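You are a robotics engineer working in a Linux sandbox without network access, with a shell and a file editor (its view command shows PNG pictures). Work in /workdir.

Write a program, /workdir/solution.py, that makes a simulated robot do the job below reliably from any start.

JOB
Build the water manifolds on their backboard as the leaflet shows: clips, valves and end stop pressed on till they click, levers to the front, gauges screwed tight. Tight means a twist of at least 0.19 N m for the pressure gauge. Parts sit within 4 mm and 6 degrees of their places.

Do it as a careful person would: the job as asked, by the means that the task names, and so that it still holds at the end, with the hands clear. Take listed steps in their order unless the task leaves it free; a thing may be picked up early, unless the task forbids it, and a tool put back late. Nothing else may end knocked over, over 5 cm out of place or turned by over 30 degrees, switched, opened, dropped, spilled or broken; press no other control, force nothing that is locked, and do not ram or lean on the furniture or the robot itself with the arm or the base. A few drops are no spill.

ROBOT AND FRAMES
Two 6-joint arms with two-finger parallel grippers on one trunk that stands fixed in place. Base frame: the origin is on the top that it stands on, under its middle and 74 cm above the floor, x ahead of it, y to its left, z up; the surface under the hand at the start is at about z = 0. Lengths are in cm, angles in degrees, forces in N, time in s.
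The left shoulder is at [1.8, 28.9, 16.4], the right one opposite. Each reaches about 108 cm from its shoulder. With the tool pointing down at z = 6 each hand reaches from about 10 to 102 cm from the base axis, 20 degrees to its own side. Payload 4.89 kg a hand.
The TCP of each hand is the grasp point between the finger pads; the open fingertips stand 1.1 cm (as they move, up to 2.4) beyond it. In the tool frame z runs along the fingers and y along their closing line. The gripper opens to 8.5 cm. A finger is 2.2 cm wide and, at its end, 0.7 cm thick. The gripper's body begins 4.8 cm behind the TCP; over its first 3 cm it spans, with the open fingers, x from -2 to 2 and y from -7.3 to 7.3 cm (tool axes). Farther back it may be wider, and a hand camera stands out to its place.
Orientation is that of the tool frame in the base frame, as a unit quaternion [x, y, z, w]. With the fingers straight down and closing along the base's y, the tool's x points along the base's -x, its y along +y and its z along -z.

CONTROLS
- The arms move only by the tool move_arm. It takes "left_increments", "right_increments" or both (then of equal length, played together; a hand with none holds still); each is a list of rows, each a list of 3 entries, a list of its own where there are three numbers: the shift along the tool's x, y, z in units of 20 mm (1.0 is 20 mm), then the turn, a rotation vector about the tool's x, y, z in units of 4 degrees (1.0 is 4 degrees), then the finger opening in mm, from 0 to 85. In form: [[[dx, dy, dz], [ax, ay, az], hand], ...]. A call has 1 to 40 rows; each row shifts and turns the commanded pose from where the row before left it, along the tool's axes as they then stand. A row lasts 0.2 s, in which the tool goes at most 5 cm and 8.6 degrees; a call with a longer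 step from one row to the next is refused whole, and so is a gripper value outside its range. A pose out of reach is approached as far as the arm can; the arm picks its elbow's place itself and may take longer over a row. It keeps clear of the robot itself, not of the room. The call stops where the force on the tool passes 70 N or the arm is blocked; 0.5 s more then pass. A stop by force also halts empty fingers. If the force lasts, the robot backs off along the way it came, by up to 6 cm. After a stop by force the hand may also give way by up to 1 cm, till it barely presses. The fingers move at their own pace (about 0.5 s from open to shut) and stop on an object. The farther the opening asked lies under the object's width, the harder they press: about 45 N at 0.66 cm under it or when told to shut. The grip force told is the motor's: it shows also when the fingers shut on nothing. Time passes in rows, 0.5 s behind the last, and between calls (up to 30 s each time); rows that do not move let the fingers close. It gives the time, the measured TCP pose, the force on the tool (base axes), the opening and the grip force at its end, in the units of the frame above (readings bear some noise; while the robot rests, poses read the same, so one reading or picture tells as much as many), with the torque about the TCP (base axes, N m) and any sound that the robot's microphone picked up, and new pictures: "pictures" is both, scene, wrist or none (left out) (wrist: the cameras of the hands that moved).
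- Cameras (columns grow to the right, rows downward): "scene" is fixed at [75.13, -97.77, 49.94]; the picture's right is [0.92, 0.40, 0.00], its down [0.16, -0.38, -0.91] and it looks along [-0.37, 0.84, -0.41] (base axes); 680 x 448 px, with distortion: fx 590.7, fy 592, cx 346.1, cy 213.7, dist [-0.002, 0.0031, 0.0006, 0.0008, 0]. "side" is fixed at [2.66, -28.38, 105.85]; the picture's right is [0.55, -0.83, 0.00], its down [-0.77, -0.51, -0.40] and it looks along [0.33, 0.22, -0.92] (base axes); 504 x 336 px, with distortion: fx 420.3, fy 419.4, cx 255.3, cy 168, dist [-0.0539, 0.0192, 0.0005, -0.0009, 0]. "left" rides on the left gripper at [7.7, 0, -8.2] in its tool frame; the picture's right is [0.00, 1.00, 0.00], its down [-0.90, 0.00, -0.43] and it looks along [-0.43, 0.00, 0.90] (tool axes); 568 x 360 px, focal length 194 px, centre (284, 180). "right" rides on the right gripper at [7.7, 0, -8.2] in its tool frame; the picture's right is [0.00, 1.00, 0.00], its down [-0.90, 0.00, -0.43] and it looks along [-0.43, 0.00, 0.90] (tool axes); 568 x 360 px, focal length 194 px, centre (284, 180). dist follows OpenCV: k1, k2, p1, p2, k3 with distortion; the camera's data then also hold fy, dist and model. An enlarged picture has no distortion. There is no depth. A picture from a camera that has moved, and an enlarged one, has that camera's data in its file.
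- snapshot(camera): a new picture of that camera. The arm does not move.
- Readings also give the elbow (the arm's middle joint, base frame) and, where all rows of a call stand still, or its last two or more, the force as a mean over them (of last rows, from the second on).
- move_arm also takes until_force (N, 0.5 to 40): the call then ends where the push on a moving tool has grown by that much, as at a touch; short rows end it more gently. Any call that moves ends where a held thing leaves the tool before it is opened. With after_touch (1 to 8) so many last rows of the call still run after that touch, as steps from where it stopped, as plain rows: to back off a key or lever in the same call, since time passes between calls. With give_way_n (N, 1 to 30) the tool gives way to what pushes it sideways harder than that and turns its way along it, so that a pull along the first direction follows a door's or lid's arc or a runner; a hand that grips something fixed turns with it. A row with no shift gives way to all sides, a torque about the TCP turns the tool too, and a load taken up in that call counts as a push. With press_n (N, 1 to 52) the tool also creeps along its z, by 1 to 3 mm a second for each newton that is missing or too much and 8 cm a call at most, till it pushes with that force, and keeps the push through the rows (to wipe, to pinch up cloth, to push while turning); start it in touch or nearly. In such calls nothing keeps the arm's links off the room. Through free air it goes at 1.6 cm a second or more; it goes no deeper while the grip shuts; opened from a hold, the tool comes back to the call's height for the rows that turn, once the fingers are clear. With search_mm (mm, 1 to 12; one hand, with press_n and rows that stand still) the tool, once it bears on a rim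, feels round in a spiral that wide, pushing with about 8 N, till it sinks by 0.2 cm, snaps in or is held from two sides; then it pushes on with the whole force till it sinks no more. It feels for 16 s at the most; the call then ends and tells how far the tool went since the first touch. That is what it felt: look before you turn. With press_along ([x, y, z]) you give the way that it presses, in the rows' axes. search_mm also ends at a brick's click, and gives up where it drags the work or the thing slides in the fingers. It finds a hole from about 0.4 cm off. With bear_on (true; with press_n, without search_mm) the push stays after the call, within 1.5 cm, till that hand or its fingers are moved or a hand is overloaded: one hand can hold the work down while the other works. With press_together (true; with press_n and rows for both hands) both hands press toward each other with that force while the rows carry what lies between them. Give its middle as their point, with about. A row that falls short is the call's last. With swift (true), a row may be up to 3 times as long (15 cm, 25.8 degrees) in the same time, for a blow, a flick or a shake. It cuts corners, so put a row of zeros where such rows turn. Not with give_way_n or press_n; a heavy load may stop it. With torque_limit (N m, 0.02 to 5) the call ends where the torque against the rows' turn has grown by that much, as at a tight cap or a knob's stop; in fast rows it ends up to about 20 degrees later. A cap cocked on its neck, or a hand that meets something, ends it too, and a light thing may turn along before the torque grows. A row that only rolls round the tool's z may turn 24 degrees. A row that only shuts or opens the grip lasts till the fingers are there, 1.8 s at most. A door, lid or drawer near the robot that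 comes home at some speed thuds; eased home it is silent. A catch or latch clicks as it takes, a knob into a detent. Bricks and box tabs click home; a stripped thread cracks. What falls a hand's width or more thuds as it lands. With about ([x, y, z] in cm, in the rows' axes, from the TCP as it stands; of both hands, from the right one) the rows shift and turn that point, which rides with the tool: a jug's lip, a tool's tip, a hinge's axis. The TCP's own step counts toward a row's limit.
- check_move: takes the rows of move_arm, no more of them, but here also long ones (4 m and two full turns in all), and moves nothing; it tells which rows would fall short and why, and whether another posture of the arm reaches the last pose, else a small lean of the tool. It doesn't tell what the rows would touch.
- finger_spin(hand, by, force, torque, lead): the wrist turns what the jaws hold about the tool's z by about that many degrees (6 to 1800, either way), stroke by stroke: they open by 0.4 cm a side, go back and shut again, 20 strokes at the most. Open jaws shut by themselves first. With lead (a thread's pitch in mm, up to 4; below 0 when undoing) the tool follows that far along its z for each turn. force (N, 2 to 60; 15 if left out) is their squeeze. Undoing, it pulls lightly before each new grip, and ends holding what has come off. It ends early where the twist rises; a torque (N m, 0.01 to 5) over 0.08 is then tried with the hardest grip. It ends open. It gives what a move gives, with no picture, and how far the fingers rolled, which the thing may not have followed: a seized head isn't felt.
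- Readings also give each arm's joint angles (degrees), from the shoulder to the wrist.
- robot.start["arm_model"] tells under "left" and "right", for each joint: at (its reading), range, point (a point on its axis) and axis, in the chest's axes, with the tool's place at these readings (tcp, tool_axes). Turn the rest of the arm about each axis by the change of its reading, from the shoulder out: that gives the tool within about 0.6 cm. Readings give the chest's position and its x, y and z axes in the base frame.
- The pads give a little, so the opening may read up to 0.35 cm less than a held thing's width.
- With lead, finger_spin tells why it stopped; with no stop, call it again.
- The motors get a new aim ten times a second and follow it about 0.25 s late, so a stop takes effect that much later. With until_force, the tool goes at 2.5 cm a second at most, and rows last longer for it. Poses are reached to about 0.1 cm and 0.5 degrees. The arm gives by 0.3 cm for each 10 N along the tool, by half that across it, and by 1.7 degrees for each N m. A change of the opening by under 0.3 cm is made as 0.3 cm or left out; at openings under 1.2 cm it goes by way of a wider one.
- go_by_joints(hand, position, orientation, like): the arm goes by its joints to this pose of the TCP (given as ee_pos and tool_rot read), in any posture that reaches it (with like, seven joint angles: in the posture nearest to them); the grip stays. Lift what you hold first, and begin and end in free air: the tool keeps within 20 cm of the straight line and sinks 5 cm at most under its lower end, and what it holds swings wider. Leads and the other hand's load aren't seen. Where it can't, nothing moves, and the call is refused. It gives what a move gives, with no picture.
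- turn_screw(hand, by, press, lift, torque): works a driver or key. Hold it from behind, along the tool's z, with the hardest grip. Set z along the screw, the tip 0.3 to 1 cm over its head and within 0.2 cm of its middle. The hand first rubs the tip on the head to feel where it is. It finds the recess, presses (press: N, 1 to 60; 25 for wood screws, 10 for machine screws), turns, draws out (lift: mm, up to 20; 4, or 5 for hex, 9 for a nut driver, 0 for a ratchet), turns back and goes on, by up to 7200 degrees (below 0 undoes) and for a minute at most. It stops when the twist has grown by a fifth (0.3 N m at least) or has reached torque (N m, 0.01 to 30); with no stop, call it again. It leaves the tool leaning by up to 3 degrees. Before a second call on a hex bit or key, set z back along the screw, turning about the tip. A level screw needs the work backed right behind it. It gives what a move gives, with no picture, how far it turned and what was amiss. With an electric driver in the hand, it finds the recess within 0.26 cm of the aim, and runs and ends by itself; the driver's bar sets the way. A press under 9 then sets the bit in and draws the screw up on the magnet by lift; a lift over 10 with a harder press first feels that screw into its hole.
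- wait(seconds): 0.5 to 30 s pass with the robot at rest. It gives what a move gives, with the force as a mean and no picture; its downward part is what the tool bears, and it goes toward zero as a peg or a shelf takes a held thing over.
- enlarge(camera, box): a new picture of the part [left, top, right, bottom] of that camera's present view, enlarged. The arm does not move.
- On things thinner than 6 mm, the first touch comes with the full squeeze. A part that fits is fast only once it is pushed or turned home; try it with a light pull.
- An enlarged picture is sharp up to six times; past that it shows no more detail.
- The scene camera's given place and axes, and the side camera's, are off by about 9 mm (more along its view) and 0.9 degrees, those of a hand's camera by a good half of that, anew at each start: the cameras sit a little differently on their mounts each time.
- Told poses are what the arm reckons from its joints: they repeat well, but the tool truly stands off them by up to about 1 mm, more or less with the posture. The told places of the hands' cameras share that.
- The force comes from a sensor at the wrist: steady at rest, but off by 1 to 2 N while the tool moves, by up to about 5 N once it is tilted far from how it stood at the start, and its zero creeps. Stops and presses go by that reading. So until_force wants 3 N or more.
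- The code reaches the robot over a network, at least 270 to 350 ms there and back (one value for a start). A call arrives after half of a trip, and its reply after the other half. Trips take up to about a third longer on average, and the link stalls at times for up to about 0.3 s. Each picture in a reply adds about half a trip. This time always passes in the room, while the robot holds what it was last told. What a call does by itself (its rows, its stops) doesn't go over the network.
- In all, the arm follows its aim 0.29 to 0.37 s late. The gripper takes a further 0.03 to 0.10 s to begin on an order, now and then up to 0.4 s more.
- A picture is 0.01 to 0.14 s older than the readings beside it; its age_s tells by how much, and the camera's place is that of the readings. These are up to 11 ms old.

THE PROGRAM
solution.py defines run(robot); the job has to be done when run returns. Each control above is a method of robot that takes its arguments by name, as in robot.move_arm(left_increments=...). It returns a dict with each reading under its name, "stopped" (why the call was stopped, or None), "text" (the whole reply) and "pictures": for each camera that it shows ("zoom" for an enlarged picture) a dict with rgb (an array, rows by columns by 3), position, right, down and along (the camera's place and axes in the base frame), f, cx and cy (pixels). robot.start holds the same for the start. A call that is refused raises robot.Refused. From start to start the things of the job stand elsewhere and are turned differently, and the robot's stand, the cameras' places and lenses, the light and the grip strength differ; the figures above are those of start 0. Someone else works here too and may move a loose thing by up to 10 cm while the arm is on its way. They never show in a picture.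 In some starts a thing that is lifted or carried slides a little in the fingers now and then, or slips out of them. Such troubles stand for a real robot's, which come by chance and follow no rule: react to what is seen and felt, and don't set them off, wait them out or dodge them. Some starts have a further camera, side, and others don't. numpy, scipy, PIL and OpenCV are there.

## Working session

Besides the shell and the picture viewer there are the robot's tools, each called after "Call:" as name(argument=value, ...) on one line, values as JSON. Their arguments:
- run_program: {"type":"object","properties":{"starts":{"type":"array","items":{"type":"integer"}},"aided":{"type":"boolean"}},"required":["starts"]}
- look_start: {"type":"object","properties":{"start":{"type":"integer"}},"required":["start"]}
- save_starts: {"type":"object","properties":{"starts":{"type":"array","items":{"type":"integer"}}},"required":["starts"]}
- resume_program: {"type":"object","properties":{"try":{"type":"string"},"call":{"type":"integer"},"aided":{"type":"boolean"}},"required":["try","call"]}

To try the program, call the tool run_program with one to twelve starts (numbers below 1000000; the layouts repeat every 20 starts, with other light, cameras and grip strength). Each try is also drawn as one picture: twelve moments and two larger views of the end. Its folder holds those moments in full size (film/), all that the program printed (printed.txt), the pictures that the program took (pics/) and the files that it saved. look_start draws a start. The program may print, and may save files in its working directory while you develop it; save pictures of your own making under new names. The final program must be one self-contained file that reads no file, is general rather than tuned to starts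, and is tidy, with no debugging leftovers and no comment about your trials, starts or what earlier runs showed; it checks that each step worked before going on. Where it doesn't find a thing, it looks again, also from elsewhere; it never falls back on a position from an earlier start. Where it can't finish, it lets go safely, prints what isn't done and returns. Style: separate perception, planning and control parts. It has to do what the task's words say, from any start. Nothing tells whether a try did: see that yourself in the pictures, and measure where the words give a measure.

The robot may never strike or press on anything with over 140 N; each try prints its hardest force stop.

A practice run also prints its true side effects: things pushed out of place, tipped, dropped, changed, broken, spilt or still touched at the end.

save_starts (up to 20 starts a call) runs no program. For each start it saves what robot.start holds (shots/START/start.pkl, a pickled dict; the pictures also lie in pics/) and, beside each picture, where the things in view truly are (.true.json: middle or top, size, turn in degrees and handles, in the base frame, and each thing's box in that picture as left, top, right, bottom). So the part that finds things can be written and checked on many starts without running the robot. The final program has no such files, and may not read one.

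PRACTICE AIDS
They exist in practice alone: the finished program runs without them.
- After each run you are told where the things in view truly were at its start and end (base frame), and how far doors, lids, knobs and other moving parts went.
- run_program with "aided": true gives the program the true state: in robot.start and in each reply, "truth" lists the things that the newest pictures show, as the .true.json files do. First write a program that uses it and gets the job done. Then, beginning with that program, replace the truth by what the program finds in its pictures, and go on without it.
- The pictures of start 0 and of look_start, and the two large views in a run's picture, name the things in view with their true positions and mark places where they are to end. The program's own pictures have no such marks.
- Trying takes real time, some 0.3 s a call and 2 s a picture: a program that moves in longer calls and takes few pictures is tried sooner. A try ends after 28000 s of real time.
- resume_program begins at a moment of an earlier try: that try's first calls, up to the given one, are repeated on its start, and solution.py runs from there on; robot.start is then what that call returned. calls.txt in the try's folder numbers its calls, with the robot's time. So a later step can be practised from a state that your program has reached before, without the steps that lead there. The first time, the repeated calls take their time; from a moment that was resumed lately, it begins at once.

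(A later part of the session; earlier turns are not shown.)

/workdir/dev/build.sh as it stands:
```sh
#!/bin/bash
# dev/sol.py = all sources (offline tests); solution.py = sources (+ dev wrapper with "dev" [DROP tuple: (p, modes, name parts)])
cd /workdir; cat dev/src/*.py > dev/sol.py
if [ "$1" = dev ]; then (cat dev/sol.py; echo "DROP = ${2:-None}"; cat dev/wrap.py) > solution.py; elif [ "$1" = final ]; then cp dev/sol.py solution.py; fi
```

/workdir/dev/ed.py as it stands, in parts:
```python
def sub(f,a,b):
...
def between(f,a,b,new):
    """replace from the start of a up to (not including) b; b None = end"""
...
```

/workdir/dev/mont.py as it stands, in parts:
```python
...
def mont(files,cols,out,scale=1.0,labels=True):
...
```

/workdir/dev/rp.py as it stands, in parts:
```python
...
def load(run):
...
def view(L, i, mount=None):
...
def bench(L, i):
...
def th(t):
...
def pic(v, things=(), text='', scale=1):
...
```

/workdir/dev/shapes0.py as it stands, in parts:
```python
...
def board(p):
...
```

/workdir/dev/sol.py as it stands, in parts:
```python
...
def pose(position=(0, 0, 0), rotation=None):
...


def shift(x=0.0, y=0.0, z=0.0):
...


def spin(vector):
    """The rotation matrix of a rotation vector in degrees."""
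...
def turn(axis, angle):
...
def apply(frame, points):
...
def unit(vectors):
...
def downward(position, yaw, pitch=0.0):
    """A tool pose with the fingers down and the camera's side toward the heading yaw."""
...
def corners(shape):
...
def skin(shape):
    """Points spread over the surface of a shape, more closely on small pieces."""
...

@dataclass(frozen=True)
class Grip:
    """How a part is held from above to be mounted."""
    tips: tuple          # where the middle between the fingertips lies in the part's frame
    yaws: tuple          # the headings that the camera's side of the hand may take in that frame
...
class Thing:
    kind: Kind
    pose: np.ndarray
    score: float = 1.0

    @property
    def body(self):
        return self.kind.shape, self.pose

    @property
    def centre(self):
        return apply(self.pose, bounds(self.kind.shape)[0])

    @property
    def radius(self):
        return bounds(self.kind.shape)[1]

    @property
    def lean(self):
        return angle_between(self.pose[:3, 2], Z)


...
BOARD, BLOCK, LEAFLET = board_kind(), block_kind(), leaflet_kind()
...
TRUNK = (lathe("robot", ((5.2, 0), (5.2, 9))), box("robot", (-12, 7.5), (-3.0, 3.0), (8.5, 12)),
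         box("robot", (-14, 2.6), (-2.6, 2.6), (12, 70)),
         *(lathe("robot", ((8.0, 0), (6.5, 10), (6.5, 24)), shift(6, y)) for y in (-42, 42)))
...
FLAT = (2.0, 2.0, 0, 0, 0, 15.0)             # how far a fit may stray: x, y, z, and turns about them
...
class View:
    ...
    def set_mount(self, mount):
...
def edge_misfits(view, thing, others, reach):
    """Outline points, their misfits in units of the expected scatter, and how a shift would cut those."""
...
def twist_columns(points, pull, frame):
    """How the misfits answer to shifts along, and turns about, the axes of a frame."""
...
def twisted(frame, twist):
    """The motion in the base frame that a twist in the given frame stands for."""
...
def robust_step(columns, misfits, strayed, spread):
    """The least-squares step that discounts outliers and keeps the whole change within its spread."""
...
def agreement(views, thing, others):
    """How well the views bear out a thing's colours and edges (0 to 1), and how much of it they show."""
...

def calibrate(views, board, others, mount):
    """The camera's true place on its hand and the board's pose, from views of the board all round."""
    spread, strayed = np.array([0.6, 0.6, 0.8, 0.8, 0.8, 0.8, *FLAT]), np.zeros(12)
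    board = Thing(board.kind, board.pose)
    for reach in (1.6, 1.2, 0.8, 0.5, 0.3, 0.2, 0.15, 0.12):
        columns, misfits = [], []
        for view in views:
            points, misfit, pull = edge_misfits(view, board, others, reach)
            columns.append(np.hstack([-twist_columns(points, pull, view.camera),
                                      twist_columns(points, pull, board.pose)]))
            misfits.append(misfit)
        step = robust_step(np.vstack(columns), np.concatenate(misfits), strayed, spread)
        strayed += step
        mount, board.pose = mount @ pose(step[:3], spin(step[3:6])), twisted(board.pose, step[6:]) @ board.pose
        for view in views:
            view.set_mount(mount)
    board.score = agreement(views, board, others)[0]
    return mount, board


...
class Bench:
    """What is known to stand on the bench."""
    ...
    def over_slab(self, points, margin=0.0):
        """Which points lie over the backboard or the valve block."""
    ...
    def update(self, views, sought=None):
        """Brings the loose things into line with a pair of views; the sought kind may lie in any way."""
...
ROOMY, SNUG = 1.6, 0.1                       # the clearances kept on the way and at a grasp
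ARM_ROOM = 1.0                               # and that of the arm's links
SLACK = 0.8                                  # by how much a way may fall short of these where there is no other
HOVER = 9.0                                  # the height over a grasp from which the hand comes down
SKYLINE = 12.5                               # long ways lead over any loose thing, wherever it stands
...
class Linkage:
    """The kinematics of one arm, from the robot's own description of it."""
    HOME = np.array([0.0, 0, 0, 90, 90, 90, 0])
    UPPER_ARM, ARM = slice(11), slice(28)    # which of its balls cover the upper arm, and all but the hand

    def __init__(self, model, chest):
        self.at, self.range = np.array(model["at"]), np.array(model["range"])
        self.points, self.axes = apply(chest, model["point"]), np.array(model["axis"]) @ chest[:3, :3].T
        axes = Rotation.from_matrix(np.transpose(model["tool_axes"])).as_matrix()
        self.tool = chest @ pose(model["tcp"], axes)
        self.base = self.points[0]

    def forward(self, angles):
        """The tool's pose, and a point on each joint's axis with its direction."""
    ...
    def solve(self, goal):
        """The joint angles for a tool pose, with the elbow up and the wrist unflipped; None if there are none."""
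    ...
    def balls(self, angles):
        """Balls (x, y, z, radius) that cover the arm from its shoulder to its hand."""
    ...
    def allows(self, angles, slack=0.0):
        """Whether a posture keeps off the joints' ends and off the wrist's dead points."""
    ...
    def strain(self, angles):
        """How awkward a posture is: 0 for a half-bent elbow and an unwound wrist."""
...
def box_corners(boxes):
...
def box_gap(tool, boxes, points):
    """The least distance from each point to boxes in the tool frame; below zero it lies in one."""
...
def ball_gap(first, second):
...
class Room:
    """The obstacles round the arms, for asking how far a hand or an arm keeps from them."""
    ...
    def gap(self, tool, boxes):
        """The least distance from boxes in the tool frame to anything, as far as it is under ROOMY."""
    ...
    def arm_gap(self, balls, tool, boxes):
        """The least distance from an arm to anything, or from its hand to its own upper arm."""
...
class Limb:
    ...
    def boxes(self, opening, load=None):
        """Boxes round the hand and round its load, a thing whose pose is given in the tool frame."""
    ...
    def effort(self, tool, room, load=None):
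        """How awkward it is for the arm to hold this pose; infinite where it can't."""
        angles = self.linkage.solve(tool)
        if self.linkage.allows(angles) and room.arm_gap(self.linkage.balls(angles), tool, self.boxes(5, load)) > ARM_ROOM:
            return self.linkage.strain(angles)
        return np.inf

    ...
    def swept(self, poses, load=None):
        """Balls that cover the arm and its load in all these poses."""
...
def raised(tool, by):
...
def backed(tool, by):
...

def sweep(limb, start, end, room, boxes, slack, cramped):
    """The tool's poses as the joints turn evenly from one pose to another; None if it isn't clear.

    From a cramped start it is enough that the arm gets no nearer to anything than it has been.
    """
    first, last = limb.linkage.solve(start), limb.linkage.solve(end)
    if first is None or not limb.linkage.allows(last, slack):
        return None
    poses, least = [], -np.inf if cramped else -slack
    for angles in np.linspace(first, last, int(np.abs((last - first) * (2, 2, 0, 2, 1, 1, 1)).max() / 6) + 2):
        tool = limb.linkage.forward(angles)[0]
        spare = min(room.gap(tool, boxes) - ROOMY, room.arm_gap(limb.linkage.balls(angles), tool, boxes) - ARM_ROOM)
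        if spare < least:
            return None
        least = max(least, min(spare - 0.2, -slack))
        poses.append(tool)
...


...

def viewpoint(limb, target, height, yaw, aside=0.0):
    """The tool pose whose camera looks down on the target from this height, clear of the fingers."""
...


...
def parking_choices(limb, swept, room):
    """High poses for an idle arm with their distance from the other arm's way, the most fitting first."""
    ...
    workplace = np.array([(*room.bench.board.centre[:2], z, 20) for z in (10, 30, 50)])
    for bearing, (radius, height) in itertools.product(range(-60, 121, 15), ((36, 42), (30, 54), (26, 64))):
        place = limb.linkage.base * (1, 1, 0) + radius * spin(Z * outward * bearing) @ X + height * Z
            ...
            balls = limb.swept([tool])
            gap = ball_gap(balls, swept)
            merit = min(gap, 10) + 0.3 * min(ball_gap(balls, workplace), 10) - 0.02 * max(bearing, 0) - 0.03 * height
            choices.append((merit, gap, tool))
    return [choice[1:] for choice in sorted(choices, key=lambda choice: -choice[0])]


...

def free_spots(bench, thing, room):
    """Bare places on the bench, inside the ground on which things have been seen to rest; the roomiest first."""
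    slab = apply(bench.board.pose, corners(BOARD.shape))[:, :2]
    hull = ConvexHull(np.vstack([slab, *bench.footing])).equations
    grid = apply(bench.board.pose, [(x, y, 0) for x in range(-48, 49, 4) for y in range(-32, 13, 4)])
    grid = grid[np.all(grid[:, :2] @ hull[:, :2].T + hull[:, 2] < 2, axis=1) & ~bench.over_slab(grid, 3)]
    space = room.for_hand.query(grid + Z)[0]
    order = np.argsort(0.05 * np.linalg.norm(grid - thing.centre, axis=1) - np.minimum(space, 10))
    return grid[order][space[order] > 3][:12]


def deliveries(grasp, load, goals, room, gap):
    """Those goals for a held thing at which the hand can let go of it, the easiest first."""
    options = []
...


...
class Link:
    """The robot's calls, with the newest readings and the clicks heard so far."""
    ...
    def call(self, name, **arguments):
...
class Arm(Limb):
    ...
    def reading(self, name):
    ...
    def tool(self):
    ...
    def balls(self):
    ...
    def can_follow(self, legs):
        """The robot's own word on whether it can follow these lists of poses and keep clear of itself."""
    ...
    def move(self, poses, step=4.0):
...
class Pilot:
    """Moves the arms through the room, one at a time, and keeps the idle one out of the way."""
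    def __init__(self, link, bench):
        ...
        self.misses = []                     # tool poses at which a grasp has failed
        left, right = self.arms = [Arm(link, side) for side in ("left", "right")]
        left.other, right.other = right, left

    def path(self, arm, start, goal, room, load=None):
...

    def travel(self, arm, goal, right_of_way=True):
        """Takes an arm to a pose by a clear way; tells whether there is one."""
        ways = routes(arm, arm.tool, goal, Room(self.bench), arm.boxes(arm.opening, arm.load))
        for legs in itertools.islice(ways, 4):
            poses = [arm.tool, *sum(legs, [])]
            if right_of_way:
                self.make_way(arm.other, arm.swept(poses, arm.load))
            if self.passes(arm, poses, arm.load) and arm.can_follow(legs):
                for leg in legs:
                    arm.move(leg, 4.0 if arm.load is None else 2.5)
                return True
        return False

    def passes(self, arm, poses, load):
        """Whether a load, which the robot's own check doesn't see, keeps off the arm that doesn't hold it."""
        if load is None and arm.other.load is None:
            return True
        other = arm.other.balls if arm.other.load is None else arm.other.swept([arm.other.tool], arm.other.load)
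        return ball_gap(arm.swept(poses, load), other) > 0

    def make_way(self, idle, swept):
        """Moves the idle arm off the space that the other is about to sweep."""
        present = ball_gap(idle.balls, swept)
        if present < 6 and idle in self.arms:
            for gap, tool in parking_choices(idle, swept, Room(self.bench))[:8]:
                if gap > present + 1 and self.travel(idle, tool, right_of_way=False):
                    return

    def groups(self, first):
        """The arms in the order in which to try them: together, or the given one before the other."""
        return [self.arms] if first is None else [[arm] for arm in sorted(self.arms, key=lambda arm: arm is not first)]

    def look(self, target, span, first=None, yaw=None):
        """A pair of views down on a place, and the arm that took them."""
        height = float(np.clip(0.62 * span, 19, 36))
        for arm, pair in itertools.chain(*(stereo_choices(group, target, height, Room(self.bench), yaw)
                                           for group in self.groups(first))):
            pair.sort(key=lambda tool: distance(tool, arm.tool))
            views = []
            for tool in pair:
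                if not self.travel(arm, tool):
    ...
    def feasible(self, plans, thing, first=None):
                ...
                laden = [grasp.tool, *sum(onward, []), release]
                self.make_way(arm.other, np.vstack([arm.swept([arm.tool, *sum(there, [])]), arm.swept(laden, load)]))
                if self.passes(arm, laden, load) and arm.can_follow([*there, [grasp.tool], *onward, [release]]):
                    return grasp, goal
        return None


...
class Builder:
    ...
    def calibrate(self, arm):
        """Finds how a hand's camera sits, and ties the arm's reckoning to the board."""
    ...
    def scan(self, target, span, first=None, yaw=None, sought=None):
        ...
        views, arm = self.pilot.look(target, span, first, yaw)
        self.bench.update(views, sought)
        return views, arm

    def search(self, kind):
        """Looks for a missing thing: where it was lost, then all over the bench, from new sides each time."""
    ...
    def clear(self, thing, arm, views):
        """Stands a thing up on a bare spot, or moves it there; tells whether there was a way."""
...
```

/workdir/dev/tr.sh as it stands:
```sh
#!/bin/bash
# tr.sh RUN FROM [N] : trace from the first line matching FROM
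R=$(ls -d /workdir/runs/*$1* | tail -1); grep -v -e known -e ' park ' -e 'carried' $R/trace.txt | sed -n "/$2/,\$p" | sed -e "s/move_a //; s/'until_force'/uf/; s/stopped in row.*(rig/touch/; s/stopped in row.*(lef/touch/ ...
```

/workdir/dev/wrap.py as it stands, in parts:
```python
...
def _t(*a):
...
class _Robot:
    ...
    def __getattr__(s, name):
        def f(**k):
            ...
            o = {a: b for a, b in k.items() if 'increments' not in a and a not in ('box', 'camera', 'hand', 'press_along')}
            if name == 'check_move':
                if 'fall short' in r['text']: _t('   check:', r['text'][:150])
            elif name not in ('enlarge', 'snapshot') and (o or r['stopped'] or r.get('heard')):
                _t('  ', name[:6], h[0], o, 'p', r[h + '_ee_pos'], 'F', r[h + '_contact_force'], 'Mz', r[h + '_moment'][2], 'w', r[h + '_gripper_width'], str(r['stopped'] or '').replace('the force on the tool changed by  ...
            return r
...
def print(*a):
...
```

```bash
cd /workdir && cp -r dev/src bak/src_028; grep "check:" runs/028_start1/trace.txt | sed 's/.*check: //; s/[0-9.]\+/N/g' | sort | uniq -c | sort -rn | head -5; grep -m3 "check:" runs/028_start1/trace.txt; W=190 dev/tr.sh 028_start1 "^.3179" 14 | grep -v check:; cd dev; cat > t4.py <<'EOF'
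from rp import *
L=load('028_start4'); b=bench(L,9); V=[view(L,i) for i in range(4,10)]
m,bd=calibrate(V,b.board,[b.leaflet],L[4]['mount']); print(th(bd), m[:3,3], L[4]['mount'][:3,3], [round(agreement([v],bd,[b.leaflet])[0],2) for v in V])
mont([pic(v,[bd]) for v in V],3,'/workdir/dev/m.png',.8)
EOF
python3 t4.py
```

```text
    245 right hand would fall short: row N, N, N, N, N, N, N, N (row N: the arm would meet the other arm; short by N cm and N degrees; another posture of 
    236 right hand would fall short: row N, N, N, N, N, N, N, N, N (row N: the arm would meet the other arm; short by N cm and N degrees; another posture
    209 right hand would fall short: row N, N, N, N, N, N, N, N, N, N, N (row N: the arm would meet the other arm; short by N cm and N degrees; another 
    171 right hand would fall short: row N, N, N, N, N, N, N, N, N, N (row N: the arm would meet the other arm; short by N cm and N degrees; another post
    171 right hand would fall short: row N, N, N, N, N, N, N, N, N (row N: the arm would meet the other arm; short by N cm and N degrees; another posture 
[409 678s]    check: right hand would fall short: row 2 (row 2: the arm would meet the other arm; short by 2.2 cm and 2.0 degrees; another posture of the arm reaches the l
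[728 1228s]    check: right hand would fall short: row 2, 3 (row 2: the arm would meet the other arm; short by 1.5 cm and 0.0 degrees; no clear posture reaches the last pos
[729 1228s]    check: right hand would fall short: row 2, 3 (row 2: the arm would meet the other arm; short by 1.5 cm and 0.0 degrees; no clear posture reaches the last pos
[3179 2626s] == attempt blue valve on outlet 3
[3188 2635s] travel right [ 1. 19. 11.] NO
backboard     c=[ 38.71 -10.78   3.6 ] yaw=-44.6 lean=0.0 s=0.42 [ 8.07 -0.46 -8.71] [ 7.62  0.07 -8.21] [np.float64(0.6), np.float64(0.32), np.float64(0.12), np.float64(0.55), np.float64(0.44), np.float64(0.41)]
```

View /workdir/dev/m.png

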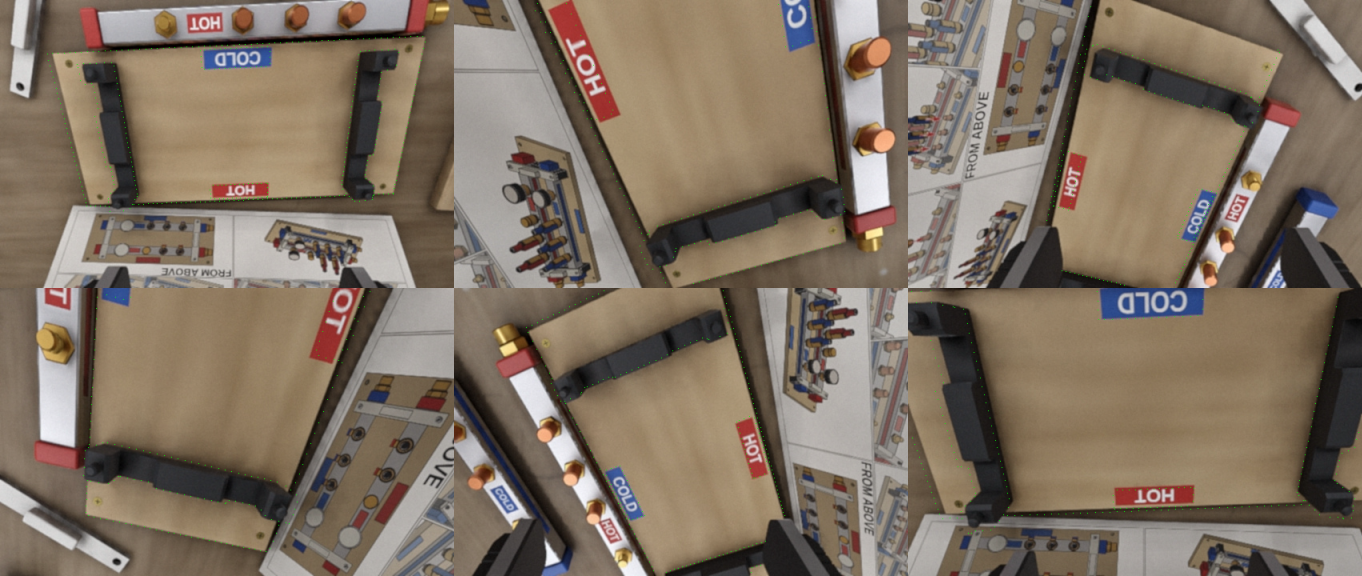

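```bash
cd /workdir/dev; cat > t6.py <<'EOF'
from rp import *
import glob, re, time, sol
sets=[]
for R in sorted(glob.glob('../runs/02[0-3]_*'))+glob.glob('../runs/028_*'):
    try: tr=open(R+'/trace.txt').read()
    except: continue
    m=re.search(r'leaflet v(\d+)',tr)
    if not m: continue
    a=int(m.group(1))+1; c=re.search(r'calib \w+ v(\d+)',tr); e=int(c.group(1)) if c else a+5
    L=load(R.split('/')[-1]); sets.append((R[-12:],[L[i] for i in range(a,e+1)]))
pickle.dump(sets,open('calib_sets.pkl','wb')); print(len(sets))
EOF
python3 t6.py; cat > t6.py <<'EOF'
from rp import *
import time
sets=pickle.load(open('calib_sets.pkl','rb'))[int(sys.argv[1])::2]
rng=np.random.default_rng(1)
for name,L in sets[-6:]:
    b=bench(L,0); V=[view(L,i) for i in range(len(L))]; out=[]; c=time.time()
    for k in range(4):
        for v in V: v.set_mount(L[0]['mount'])
        g=Thing(BOARD,b.board.pose@shift(*(rng.normal(size=2)*1.0*(k>0)))@turn(Z,rng.normal()*1.2*(k>0)))
        m,bd=calibrate(V,g,[b.leaflet],L[0]['mount']); out.append('%.2f'%bd.score)
    print(name,out,m[:3,3]-L[0]['mount'][:3,3],round(time.time()-c))
EOF
(python3 t6.py 0 > /tmp/a.txt & python3 t6.py 1 > /tmp/b.txt; wait); cat /tmp/a.txt /tmp/b.txt
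```

```text
11
/022_start12 ['0.90', '0.90', '0.90', '0.90'] [-0.48 -0.24  1.03] 1
/022_start17 ['0.86', '0.86', '0.86', '0.86'] [ 0.29 -0.15 -0.11] 1
/022_start31 ['0.93', '0.93', '0.19', '0.32'] [ 0.13  0.51 -0.68] 1
/023_start22 ['0.90', '0.90', '0.90', '0.90'] [-0.03  0.22 -0.77] 1
s/023_start5 ['0.88', '0.88', '0.88', '0.88'] [-0.58 -0.04  0.86] 1
s/028_start4 ['0.42', '0.40', '0.02', '0.01'] [ 0.39 -0.05 -0.74] 1
/022_start14 ['0.90', '0.90', '0.90', '0.90'] [ 0.02 -0.36  0.3 ] 1
/022_start19 ['0.84', '0.84', '0.84', '0.84'] [ 0.25 -0.28 -0.01] 1
/023_start12 ['0.90', '0.90', '0.23', '0.35'] [-0.45 -0.38  1.01] 1
/023_start37 ['0.91', '0.91', '0.91', '0.91'] [0.55 0.34 0.02] 1
s/028_start1 ['0.88', '0.88', '0.20', '0.38'] [ 0.56  0.66 -1.31] 1
```

```bash
cd /workdir && cat > /tmp/e7.py <<'EOF'
import sys; sys.path.insert(0,'dev')
from ed import *
between('p','def calibrate(views','\n\n@dataclass\nclass Bench','''def adjust(views, board, others, mount):
    """A camera's place on its hand and the board's pose, both moved till the board's outline fits all the views."""
    spread, strayed = np.array([0.6, 0.6, 0.8, 0.8, 0.8, 0.8, *FLAT]), np.zeros(12)
    board = Thing(board.kind, board.pose)
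    for reach in (1.6, 1.6, 1.2, 0.8, 0.8, 0.5, 0.3, 0.2, 0.15, 0.12):
        columns, misfits = [], []
        for view in views:
            view.set_mount(mount)
            points, misfit, pull = edge_misfits(view, board, others, reach)
            columns.append(np.hstack([-twist_columns(points, pull, view.camera),
                                      twist_columns(points, pull, board.pose)]))
            misfits.append(misfit)
        step = robust_step(np.vstack(columns), np.concatenate(misfits), strayed, spread)
        strayed += step
        mount, board.pose = mount @ pose(step[:3], spin(step[3:6])), twisted(board.pose, step[6:]) @ board.pose
    for view in views:
        view.set_mount(mount)
    board.score = agreement(views, board, others)[0]
    return mount, board


def calibrate(views, guess, others, mount):
    """The camera's true place on its hand and the board's pose, sought from guesses all round a rough one."""
    for _ in range(2):
        starts = [guess.pose @ shift(x, y) for x, y in itertools.product((0, -1.4, 1.4), repeat=2)]
        true_mount, guess = max((adjust(views, Thing(BOARD, start), others, mount) for start in starts),
                                key=lambda result: result[1].score)
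    return true_mount, guess
''')
EOF
python3 /tmp/e7.py; dev/build.sh; cd dev; (python3 t6.py 0 > /tmp/a.txt & python3 t6.py 1 > /tmp/b.txt; wait); cat /tmp/a.txt /tmp/b.txt; grep -n "attempt blue valve on outlet 3" ../runs/028_start1/trace.txt | head -3;  grep -v check: ../runs/028_start1/trace.txt | sed -n '/^.693/,/^.2000/p' | cut -c1-130 | uniq -c -f2 | head -40
```

```text
/022_start12 ['0.90', '0.90', '0.90', '0.90'] [-0.48 -0.24  1.03] 18
/022_start17 ['0.86', '0.86', '0.86', '0.86'] [ 0.29 -0.15 -0.11] 19
/022_start31 ['0.93', '0.93', '0.93', '0.93'] [-0.    0.53 -0.73] 18
/023_start22 ['0.90', '0.90', '0.90', '0.90'] [-0.03  0.22 -0.77] 19
s/023_start5 ['0.88', '0.88', '0.88', '0.88'] [-0.58 -0.04  0.86] 18
s/028_start4 ['0.89', '0.89', '0.89', '0.89'] [ 0.45 -0.46 -1.  ] 18
/022_start14 ['0.90', '0.90', '0.90', '0.90'] [ 0.02 -0.36  0.3 ] 19
/022_start19 ['0.84', '0.84', '0.84', '0.84'] [ 0.25 -0.28 -0.01] 19
/023_start12 ['0.90', '0.90', '0.90', '0.90'] [-0.43 -0.26  1.05] 18
/023_start37 ['0.91', '0.91', '0.91', '0.91'] [0.55 0.34 0.02] 18
s/028_start1 ['0.88', '0.88', '0.88', '0.88'] [ 0.6   0.61 -1.31] 18
192:[666 1116s] == attempt blue valve on outlet 3
202:[693 1176s] == attempt blue valve on outlet 3
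1563:[1837 1767s] == attempt blue valve on outlet 3
      1 [693 1176s] == attempt blue valve on outlet 3
      1 [702 1186s]  scan left v129 [18. -3.  3.] 37 loose 2
      1 [705 1194s]    park left [32. 27. 54.] ok
      1 [712 1203s]  scan right v131 [20.  6.  3.] 37 loose 2
      1 [720 1213s]  scan right v133 [18. -3.  3.] 57 loose 3
      1 [720 1213s]    travel right [ 4. 11. 11.] NO
      1 [723 1223s]    park left [21. 16. 54.] ok
      1 [731 1228s]    travel right [-3. 18. 11.] NO
      1 [734 1234s]    park left [24. 11. 42.] ok
      1 [743 1238s]    travel right [-5. 17. 11.] NO
      1 [747 1238s]    travel right [-0. 19. 11.] NO
      1 [751 1238s]    travel right [-4. 19. 11.] NO
      1 [755 1238s]    park right [ 42. -42.  42.] NO
      1 [759 1238s]    park right [ 36. -42.  54.] NO
      1 [763 1238s]    park right [ 31. -35.  64.] NO
      1 [767 1238s]    park right [ 41. -51.  42.] NO
      1 [771 1238s]    park right [ 32. -42.  64.] NO
      1 [775 1238s]    park right [ 37. -60.  42.] NO
      1 [779 1238s]    park right [ 35. -50.  54.] NO
      1 [783 1238s]    park right [ 32. -57.  54.] NO
      1 [788 1238s]    park right [ 42. -42.  42.] NO
      1 [792 1238s]    park right [ 36. -42.  54.] NO
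      1 [796 1238s]    park right [ 31. -35.  64.] NO
      1 [800 1238s]    park right [ 41. -51.  42.] NO
      1 [804 1238s]    park right [ 32. -42.  64.] NO
      1 [808 1238s]    park right [ 37. -60.  42.] NO
      1 [812 1238s]    park right [ 35. -50.  54.] NO
      1 [816 1238s]    park right [ 32. -57.  54.] NO
      1 [821 1238s]    park right [ 42. -42.  42.] NO
      1 [825 1238s]    park right [ 36. -42.  54.] NO
      1 [829 1238s]    park right [ 31. -35.  64.] NO
      1 [833 1238s]    park right [ 41. -51.  42.] NO
      1 [837 1238s]    park right [ 32. -42.  64.] NO
      1 [841 1238s]    park right [ 37. -60.  42.] NO
      1 [845 1238s]    park right [ 35. -50.  54.] NO
      1 [849 1238s]    park right [ 32. -57.  54.] NO
      1 [854 1238s]    park right [ 42. -42.  42.] NO
      1 [858 1238s]    park right [ 36. -42.  54.] NO
      1 [862 1238s]    park right [ 31. -35.  64.] NO
      1 [866 1238s]    park right [ 41. -51.  42.] NO
```

```bash
cd /workdir && python3 - <<'EOF'
src=open('dev/sol.py').read().split('def run(robot)')[0]+'''
def run(robot):
    import pickle, re
    link=Link(robot); P=Pilot(link,Bench()); l,r=P.arms; rng=np.random.default_rng(0); out=[]
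    for a in P.arms: a.move([raised(a.tool,45-a.tool[2,3])])
    r.move([downward((42,-45,45),180)])
    for lp in (downward((45,15,40),180),downward((32,27,54),150),downward((24,11,42),120),downward((42,42,42),180),downward((30,0,32),90)):
        l.move([lp])
        for k in range(70):
            near=k%3==2
            g=downward((rng.uniform(-8,16),rng.uniform(-25,25),rng.uniform(2,25)) if near else (rng.uniform(0,55),rng.uniform(-5,45),rng.uniform(8,55)),180+rng.uniform(-60,140),rng.uniform(-25,25))
            a0,a1=r.linkage.solve(r.tool),r.linkage.solve(g)
            if not r.linkage.allows(a1): continue
            A=np.linspace(a0,a1,39)[1:]; poses=[r.linkage.forward(a)[0] for a in A]
            rows=r.rows(poses,np.inf,np.inf)
            try: t=link.call('check_move',right_increments=rows)['text']
            except robot.Refused as e: continue
            out.append(dict(l=l.reading('joint angles'),A=A,t=t))
    pickle.dump(out,open('chk.pkl','wb')); print(len(out))
'''
open('solution.py','w').write(src)
EOF
```

```text
(no output)
```

Call:
run_program(starts=[0], aided=true)

```text
start 0: the program crashed; ended at 71 s after 183 calls; force stops 1, the hardest at 92 N; side effects: none; picture: runs/029_start0/film.png
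truly, at the start (base frame, cm): hot manifold middle [28.6, -19.3, 2.8], turned -53.0 degrees; cold manifold middle [17.7, -24.8, 2.8], turned -41.0 degrees; saddle clip middle [49.2, -29.8, 1.1], turned -53.0 degrees; saddle clip middle [67.3, -24.0, 1.1], turned -29.0 degrees; ball valve middle [14.1, 11.2, 6.0], turned -24.0 degrees; ball valve middle [22.0, 14.3, 6.0], turned -24.0 degrees; ball valve middle [18.9, 22.2, 6.0], turned -24.0 degrees; ball valve middle [19.6, 8.8, 6.0], turned -24.0 degrees; ball valve middle [24.4, 19.8, 6.0], turned -24.0 degrees; end stop middle [16.7, 17.1, 3.3], turned -24.0 degrees; pressure gauge middle [52.0, -44.4, 2.1], turned -71.0 degrees; pressure gauge middle [74.7, -37.7, 2.1], turned -164.0 degrees; manifold leaflet middle [56.1, 2.2, 13.3], turned -47.0 degrees; valve block middle [19.4, 15.9, 1.4], turned -24.0 degrees
truly, at the end (base frame, cm): hot manifold middle [28.6, -19.3, 2.8], turned -53.0 degrees; cold manifold middle [17.7, -24.8, 2.8], turned -41.0 degrees; saddle clip middle [49.2, -29.8, 1.1], turned -53.0 degrees; saddle clip middle [67.3, -24.0, 1.1], turned -29.0 degrees; ball valve middle [14.1, 11.2, 6.0], turned -24.0 degrees; ball valve middle [22.0, 14.3, 6.0], turned -24.0 degrees; ball valve middle [18.9, 22.2, 6.0], turned -24.0 degrees; ball valve middle [19.6, 8.8, 6.0], turned -24.0 degrees; ball valve middle [24.4, 19.8, 6.0], turned -24.0 degrees; end stop middle [16.7, 17.1, 3.3], turned -24.0 degrees; pressure gauge middle [52.0, -44.4, 2.1], turned -71.0 degrees; pressure gauge middle [74.7, -37.7, 2.1], turned -164.0 degrees
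Traceback (most recent call last):
  File "solution.py", line 2128, in run
    l.move([lp])
    ~~~~~~^^^^^^
  File "solution.py", line 1478, in move
    raise Setback(f"the {self.side} arm stopped short: {reply['stopped'] or 'out of reach'}")
<run_path>.Setback: the left arm stopped short: stopped in row 9 (left hand): the force on the tool passed its limit at 92 N (the readings are from after the stop); the commanded pose is now the measured one
```

```bash
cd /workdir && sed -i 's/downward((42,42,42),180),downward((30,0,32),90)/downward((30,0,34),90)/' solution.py
```

```text
(no output)
```

Call:
run_program(starts=[0], aided=true)

```text
start 0: the program ran to its end; ended at 90 s after 244 calls; force stops 0; side effects: none; picture: runs/030_start0/film.png
truly, at the start (base frame, cm): hot manifold middle [28.6, -19.3, 2.8], turned -53.0 degrees; cold manifold middle [17.7, -24.8, 2.8], turned -41.0 degrees; saddle clip middle [49.2, -29.8, 1.1], turned -53.0 degrees; saddle clip middle [67.3, -24.0, 1.1], turned -29.0 degrees; ball valve middle [14.1, 11.2, 6.0], turned -24.0 degrees; ball valve middle [22.0, 14.3, 6.0], turned -24.0 degrees; ball valve middle [18.9, 22.2, 6.0], turned -24.0 degrees; ball valve middle [19.6, 8.8, 6.0], turned -24.0 degrees; ball valve middle [24.4, 19.8, 6.0], turned -24.0 degrees; end stop middle [16.7, 17.1, 3.3], turned -24.0 degrees; pressure gauge middle [52.0, -44.4, 2.1], turned -71.0 degrees; pressure gauge middle [74.7, -37.7, 2.1], turned -164.0 degrees; manifold leaflet middle [56.1, 2.2, 13.3], turned -47.0 degrees; valve block middle [19.4, 15.9, 1.4], turned -24.0 degrees
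truly, at the end (base frame, cm): hot manifold middle [28.6, -19.3, 2.8], turned -53.0 degrees; cold manifold middle [17.7, -24.8, 2.8], turned -41.0 degrees; saddle clip middle [49.2, -29.8, 1.1], turned -53.0 degrees; saddle clip middle [67.3, -24.0, 1.1], turned -29.0 degrees; ball valve middle [14.1, 11.2, 6.0], turned -24.0 degrees; ball valve middle [22.0, 14.3, 6.0], turned -24.0 degrees; ball valve middle [18.9, 22.2, 6.0], turned -24.0 degrees; ball valve middle [19.6, 8.8, 6.0], turned -24.0 degrees; ball valve middle [24.4, 19.8, 6.0], turned -24.0 degrees; end stop middle [16.7, 17.1, 3.3], turned -24.0 degrees; pressure gauge middle [52.0, -44.4, 2.1], turned -71.0 degrees; pressure gauge middle [74.7, -37.7, 2.1], turned -164.0 degrees; manifold leaflet middle [56.1, 2.2, 13.3], turned -47.0 degrees; valve block middle [19.4, 15.9, 1.4], turned -24.0 degrees
237
```

```bash
cd /workdir/dev; cat > t7.py <<'EOF'
from rp import *
import re
D=pickle.load(open('../runs/030_start0/chk.pkl','rb'))
st=pickle.load(open('/workdir/shots/0/start.pkl','rb'))
class R: start=st
P=Pilot(Link(R),Bench()); l,r=P.arms; room=Room(Bench())
names=['hub']*3+['upper']*8+['elbow']*3+['fore']*8+['w1']*3+['w2']*3+['hand']*5+['cam']*2
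bad=[];ok=[];other=[]
for d in D:
    m=re.search(r'\(row (\d+): ([^;]*)',d['t']); k=int(m.group(1))-1 if m else len(d['A'])
    lb=l.linkage.balls(d['l']); G=[]
    for a in d['A'][:k+1]:
        rb=r.linkage.balls(a); g=cdist(rb[:,:3],lb[:,:3])-rb[:,3:]-lb[:,3]; i,j=np.unravel_index(g.argmin(),g.shape); G.append((round(g.min(),1),names[i],names[j]))
    if k>0: ok.append(min(G[:k]))
    if m and 'other arm' in m.group(2): bad.append(G[-1])
    elif m:
        t=r.linkage.forward(d['A'][k])[0]; b=r.linkage.balls(d['A'][k]); other.append((m.group(2)[-26:],t[:3,3].round().tolist(),round(box_gap(t,r.boxes(8.5),skin(TRUNK)).min(),1),round((cKDTree(skin(TRUNK[:3])).query(b[:28,:3])[0]-b[:28,3]).min(),1)))
print('refused at',len(bad),' '.join('%.1f:%s/%s'%b for b in sorted(bad)[::-1][:26]))
print('passed at',' '.join('%.1f:%s/%s'%b for b in sorted(ok)[:14]))
print(len(other)); [print(*o) for o in sorted(other,key=lambda o:-o[2])[:22]]
EOF
python3 t7.py
```

```text
refused at 111 7.6:w2/hand 5.6:w2/hand 3.3:w2/hand 3.0:w2/hand 2.6:w2/hand 2.4:w2/hand 2.0:w1/hand 1.9:w2/hand 1.9:w1/hand 1.8:w2/hand 1.5:w2/hand 1.3:w2/w2 1.2:hand/hub 1.1:w1/w2 1.0:w2/hand 1.0:w1/hand 1.0:hand/w2 0.5:hand/hub 0.4:hand/hub 0.1:hand/hub -0.0:w2/w2 -0.0:w1/fore 0.0:fore/w2 -0.3:w2/w2 -0.3:elbow/hand -0.4:hand/hub
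passed at -6.5:cam/hand -6.3:cam/hand -5.8:hand/hand -5.2:cam/hand -5.2:hand/hand -5.0:hand/hand -4.6:cam/hand -4.3:hand/hand -4.1:cam/hand -4.1:hand/hand -3.8:hand/hand -3.7:w2/w2 -3.6:cam/w2 -3.5:hand/hand
20
ould meet the robot's body [10.0, -21.0, 11.0] 6.5 14.5
ould meet the robot's body [10.0, -22.0, 8.0] 5.9 16.4
ould meet the robot's body [12.0, -25.0, 24.0] 5.2 16.3
ould meet the robot's body [14.0, -25.0, 24.0] 5.0 16.7
ould meet the robot's body [4.0, -24.0, 19.0] 3.7 19.5
ould meet the robot's body [-5.0, 11.0, 18.0] 0.3 -3.3
ould meet the robot's body [-5.0, 9.0, 8.0] -0.1 -4.1
ould meet the robot's body [-5.0, 11.0, 19.0] -0.3 -5.0
ould meet the robot's body [1.0, 13.0, 12.0] -1.1 -4.0
ould meet the robot's body [6.0, -1.0, 9.0] -1.4 0.6
ould meet the robot's body [10.0, 3.0, 6.0] -1.6 -2.6
ould meet the robot's body [4.0, 3.0, 16.0] -1.9 -1.0
ould meet the robot's body [2.0, -4.0, 23.0] -1.9 -2.1
ould meet the robot's body [3.0, 4.0, 15.0] -2.0 -4.3
ould meet the robot's body [2.0, 7.0, 15.0] -2.0 -2.5
ould meet the robot's body [3.0, -3.0, 14.0] -2.9 -3.6
ould meet the robot's body [2.0, -4.0, 21.0] -3.0 -4.5
ould meet the robot's body [9.0, 0.0, 10.0] -3.1 -3.3
ould meet the robot's body [11.0, 4.0, 8.0] -3.8 -5.2
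ould meet the robot's body [6.0, -1.0, 23.0] -3.9 -4.9
```

```bash
cd /workdir; sed -n '/^.501 /,/^.626 /p' runs/028_start1/trace.txt | grep -v -e ' park ' -e carried | sed -e "s/move_a //; s/'until_force'/uf/; s/stopped in row.*(rig/touch/; s/stopped in row.*(lef/touch/; s/  */ /g" | cut -c1-200
```

```text
[501 835s] REVIEW v93 ['blue valve on outlet 1', 'blue valve on outlet 2', 'blue valve on outlet 3', 'gauge on the hot manifold', 'gauge on the cold manifold']
[501 835s] == attempt blue valve on outlet 1
[511 846s] scan right v95 [16. 8. 6.] 30 loose 5
[511 846s] inspect blue valve c=[15.99 7.63 6.01] yaw=-43.5 lean=0.0 s=0.83 [('ball v', [16.0, 7.6, 6.0], -43.0, 0)]
[518 859s] r {uf: 7} p [16.28, 7.9, 10.41] F [0.0, -0.1, 0.2] Mz 0.03 w 2.92 
[520 861s] held v97 d [ 0.03 -0.01 -0.07] rot [ 0.3 -0.3 0.2] s 0.83 nominal [16.01 7.61 6.01] -43.3 [('ball v', [16.0, 7.6, 6.0], -43.0, 0)]
[520 861s] picked v97 right w 1.52/1.55 open 3.0 cost 0.0 hdg -133 tilt 0 [('ball v', [16.0, 7.6, 6.0], -43.0, 0)]
[522 863s] r {} p [16.29, 7.9, 18.27] F [0.0, -0.2, -0.2] Mz 0.0 w 0.0 touchht hand): the held thing left the tool; the commanded pose is now the measured one 
[522 863s] PRINT blue valve on outlet 1: the blue valve slipped out of the fingers
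[523 864s] == attempt blue valve on outlet 1
[532 874s] scan right v99 [16. 8. 3.] 37 loose 5
[541 889s] scan right v101 [16. 8. 6.] 30 loose 5
[541 889s] inspect blue valve c=[16.02 7.71 6.01] yaw=-42.4 lean=0.0 s=0.83 [('ball v', [16.1, 7.6, 6.0], -43.0, 0)]
[548 902s] r {uf: 7} p [16.32, 8.04, 10.39] F [0.0, -0.4, 0.7] Mz 0.04 w 2.92 
[550 904s] held v103 d [-0.02 -0. -0.05] rot [ 0.1 -0.5 0.9] s 0.82 nominal [16. 7.7 6.03] -42.5 [('ball v', [16.0, 7.7, 6.0], -43.0, 0)]
[550 904s] picked v103 right w 1.52/1.55 open 3.0 cost 0.0 hdg -133 tilt 0 [('ball v', [16.0, 7.7, 6.0], -43.0, 0)]
[553 909s] DROP blue valve way at [-17.13 -2.24 12.78]
[556 913s] PRINT blue valve on outlet 1: the blue valve slipped out of the fingers
[556 913s] == attempt blue valve on outlet 1
[568 932s] scan left v105 [27. -4. 3.] 37 loose 4
[576 944s] scan left v107 [16. 8. 6.] 37 loose 5
[585 959s] scan left v109 [7. 7. 6.] 30 loose 5
[585 959s] inspect blue valve c=[7.54 7.45 6. ] yaw=-41.7 lean=0.0 s=0.64 [('ball v', [7.5, 7.3, 6.0], -43.0, 0)]
[592 984s] l {uf: 7} p [7.94, 7.63, 10.3] F [-0.5, 1.1, 1.3] Mz 0.01 w 2.96 
[594 985s] held v111 d [ 0.07 -0.01 -0.19] rot [ 0.4 -2.5 3.8] s 0.71 nominal [7.6 7.43 6. ] -41.7 [('ball v', [7.6, 7.2, 6.0], -43.0, 0)]
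[594 985s] picked v111 left w 1.52/1.55 open 3.0 cost 1.8 hdg 48 tilt 0 [('ball v', [7.6, 7.2, 6.0], -43.0, 0)]
[599 993s] held v112 d [ 0. 0.03 -0.08] rot [ 0.1 -2.6 -0.8] s 0.64 nominal [28.94 -7.93 15.21] -44.9 [('ball v', [28.9, -8.1, 15.2], -46.0, 1)]
[600 999s] l {uf: 6} p [29.37, -7.77, 16.21] F [-0.5, 0.8, -1.5] Mz -0.02 w 1.52 touch 
[601 1002s] l {'press_n': 22} p [29.37, -7.76, 15.48] F [-2.9, 4.1, 19.2] Mz -0.02 w 1.52 
[602 1004s] l {'press_n': 36} p [29.36, -7.78, 14.62] F [-5.5, 8.0, 30.6] Mz -0.04 w 1.52 snap 
[614 1024s] seat v114 [ 0.05 -0.08 0. 4.55] 0.77 [('ball v', [28.9, -8.1, 10.7], -49.0, 0)] ideal [28.94 -7.97 10.71]
[626 1042s] REVIEW v116 ['blue valve on outlet 2', 'blue valve on outlet 3', 'gauge on the hot manifold', 'gauge on the cold manifold']
```

```bash
cd /workdir && cat > /tmp/e8.py <<'EOF'
import sys; sys.path.insert(0,'dev')
from ed import *
sub('l','''SLACK = 0.8 ''','''BERTH = 4.0                                  # and that between the two arms
SLACK = 0.8 ''')
sub('l','''    UPPER_ARM, ARM = slice(11), slice(28)    # which of its balls cover the upper arm, and all but the hand
''','''    UPPER_ARM, ARM = slice(11), slice(28)    # which of its balls cover the upper arm, and all but the hand
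    MOVING = slice(5, None)                  # and which can be moved out of the way
''')
between('l','def sweep(limb','def viewpoint','''def sweep(limb, start, end, spare, slack, cramped):
    """The tool's poses as the joints turn evenly from one pose to another; None if it isn't clear.

    spare(tool, balls) tells the room to spare at the hand, at the arm, and toward the other arm.
    From a cramped start it is enough that none of them gets less than it has been.
    """
    first, last = limb.linkage.solve(start), limb.linkage.solve(end)
    if first is None or not limb.linkage.allows(last, slack):
        return None
    poses, least = [], np.where((cramped, cramped, True), -np.inf, -slack)
    for angles in np.linspace(first, last, int(np.abs((last - first) * (2, 2, 0, 2, 1, 1, 1)).max() / 6) + 2):
        poses.append(limb.linkage.forward(angles)[0])
        gaps = spare(poses[-1], limb.linkage.balls(angles))
        if np.any(gaps < least):
            return None
        least = np.maximum(least, np.minimum(gaps - (0.2, 0.2, 1.0), -slack))
    return poses


def routes(limb, start, goal, room, boxes, other=None):
    """Clear ways between two poses: up, across (turning early or late) and down; roomy and low ones first."""
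    def spare(tool, balls):
        return np.array([room.gap(tool, boxes) - ROOMY, room.arm_gap(balls, tool, boxes) - ARM_ROOM,
                         0.0 if other is None else ball_gap(balls, other) - BERTH])

    level = min(start[2, 3], goal[2, 3])
    if np.linalg.norm((goal - start)[:2, 3]) > 8:
        drops = [tool[2, 3] - apply(tool, box_corners(boxes))[:, 2].min() for tool in (start, goal)]
        level = max(level, SKYLINE + max(drops))
    stages = [(slack, False, rise) for slack in (0.0, SLACK) for rise in (0, 2, 4, 7, 11, 16, 22, 30)]
    stages += [(SLACK, True, rise) for rise in (11, 22, 4)]
    bends = [(late, 0.0) for late in (0.0, 0.5, 1.0)] + [(0.3, aside) for aside in (18, -18)] * (other is not None)
    for (slack, cramped, rise), (late, aside) in itertools.product(stages, bends):
        first, last = (raised(tool, max(level + rise - tool[2, 3], 0)) for tool in (start, goal))
        if min(room.gap(tool, boxes) for tool in ([last] if cramped else [first, last])) < ROOMY - slack:
            continue
        way = (last - first)[:3, 3]
        middle = shift(*(late * way + aside * unit(np.cross(way, Z)))) @ first
        before = sweep(limb, first, middle, spare, slack, cramped) if late else [first]
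        after = before and sweep(limb, middle, last, spare, slack, cramped)
        if after:
            yield [[first], before[1:] + after[1:], [goal]]


''')
sub('l','''            return self.linkage.strain(angles)
''','''            trespass = max(46 - np.linalg.norm((tool[:3, 3] - self.linkage.base * (1, -1, 1))[:2]), 0)
            return self.linkage.strain(angles) + trespass / 8
''')
sub('l','itertools.product(range(-60, 121, 15), ((36','itertools.product(range(-45, 121, 15), ((36')
sub('l','''            gap = ball_gap(balls, swept)
            merit = min(gap, 10) + 0.3 * min(ball_gap(balls, workplace), 10) - 0.02 * max(bearing, 0) - 0.03 * height
''','''            gap = ball_gap(balls[Linkage.MOVING], swept)
            merit = min(gap, 10) + 0.3 * min(ball_gap(balls, workplace), 10) - 0.02 * abs(bearing) - 0.03 * height
''')
between('l','def free_spots','def deliveries','''def free_spots(bench, thing, room):
    """Other bare places, inside the ground on which things have been seen to rest; the most open first."""
    slab = apply(bench.board.pose, corners(BOARD.shape))[:, :2]
    hull = ConvexHull(np.vstack([slab, *bench.footing])).equations
    grid = apply(bench.board.pose, [(x, y, 0) for x in range(-48, 49, 4) for y in range(-32, 13, 4)])
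    grid = grid[np.all(grid[:, :2] @ hull[:, :2].T + hull[:, 2] < 2, axis=1) & ~bench.over_slab(grid, 3)]
    space, away = room.for_hand.query(grid + Z)[0], np.linalg.norm(grid - thing.centre, axis=1)
    merit = np.minimum(space, 10) + 0.3 * np.minimum(np.linalg.norm(grid, axis=1), 34) - 0.05 * away
    order = np.argsort(-merit)
    return grid[order][(space[order] > 3) & (away[order] > 5)][:20]


''')
between('c','    def travel(self','    def groups','''    def travel(self, arm, goal, right_of_way=True):
        """Takes an arm to a pose by a clear way; tells whether there is one."""
        journey = (arm.side, goal.round().tobytes(), right_of_way)
        if journey in self.barred:
            return False
        room, boxes = Room(self.bench), arm.boxes(arm.opening, arm.load)
        direct = next(routes(arm, arm.tool, goal, room, boxes), None)
        if direct is not None:
            if right_of_way and self.make_way(arm.other, arm.swept([arm.tool, *sum(direct, [])], arm.load)):
                direct = next(routes(arm, arm.tool, goal, room, boxes), None)
            detours = itertools.islice(routes(arm, arm.tool, goal, room, boxes, arm.other.bulk), 4)
            for legs in itertools.chain([direct] if direct else [], detours):
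                if self.passes(arm, [arm.tool, *sum(legs, [])], arm.load) and arm.can_follow(legs):
                    self.barred.clear()
                    for leg in legs:
                        arm.move(leg, 4.0 if arm.load is None else 2.5)
                    return True
        self.barred.add(journey)
        return False

    def passes(self, arm, poses, load):
        """Whether a load, which the robot's own check doesn't see, keeps off the arm that doesn't hold it."""
        return (load is None and arm.other.load is None) or ball_gap(arm.swept(poses, load), arm.other.bulk) > 0

    def park(self, idle, swept):
        """Takes an arm farther from some space; tells whether it could, or None where no place is any better."""
        present = ball_gap(idle.balls[Linkage.MOVING], swept)
        if present < BERTH + 2 and idle in self.arms:
            places = [tool for gap, tool in parking_choices(idle, swept, Room(self.bench))[:6] if gap > present + 1]
            if places:
                return any(self.travel(idle, tool, right_of_way=False) for tool in places)
        return None

    def make_way(self, idle, swept):
        """Moves the idle arm off the space that the other is about to sweep; tells whether that one had to move."""
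        if self.park(idle, swept) is not False:
            return False
        refuge = parking_choices(idle, swept, Room(self.bench))[0][1]
        retreat = self.path(idle, idle.tool, refuge, Room(self.bench))
        yielded = bool(retreat and self.park(idle.other, idle.swept([idle.tool, *sum(retreat, [])])))
        if yielded:
            self.park(idle, swept)
        return yielded

''')
sub('c','''        left, right = self.arms''','''        self.barred = set()                  # journeys found impossible since an arm last moved
        left, right = self.arms''')
sub('c','''    @property
    def flipped''','''    @property
    def bulk(self):
        """Balls that cover the arm and what it holds."""
        return self.balls if self.load is None else self.swept([self.tool], self.load)

    @property
    def flipped''')
sub('c','''                self.make_way(arm.other, np.vstack([arm.swept([arm.tool, *sum(there, [])]), arm.swept(laden, load)]))
                if self.passes(arm, laden, load) and arm.can_follow([*there, [grasp.tool], *onward, [release]]):
                    return grasp, goal
''','''                swept = np.vstack([arm.swept([arm.tool, *sum(there, [])]), arm.swept(laden, load)])
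                if self.make_way(arm.other, swept):
                    there = self.path(arm, arm.tool, backed(grasp.tool, HOVER), whole) or there
                if self.passes(arm, laden, load) and arm.can_follow([*there, [grasp.tool], *onward, [release]]):
                    return grasp, goal
''')
sub('j','''        self.bench.update(views, sought)
''','''        self.bench.update(views, sought)
        self.pilot.barred.clear()
''')
sub('w','''if name == 'check_move':
                if 'fall short' in r['text']: _t('   check:', r['text'][:150])''','''if name == 'check_move':
                if 'fall short' in r['text']: _t('   check:', r['text'][:5], r['text'][r['text'].find('(row'):][:70])''')
EOF
python3 /tmp/e8.py && dev/build.sh dev "(0.5, ('way','way','hover','trough'), ('manifold','clip','valve','stop'))" && python3 -m pyflakes dev/sol.py 2>/dev/null
```

```text
(no output)
```

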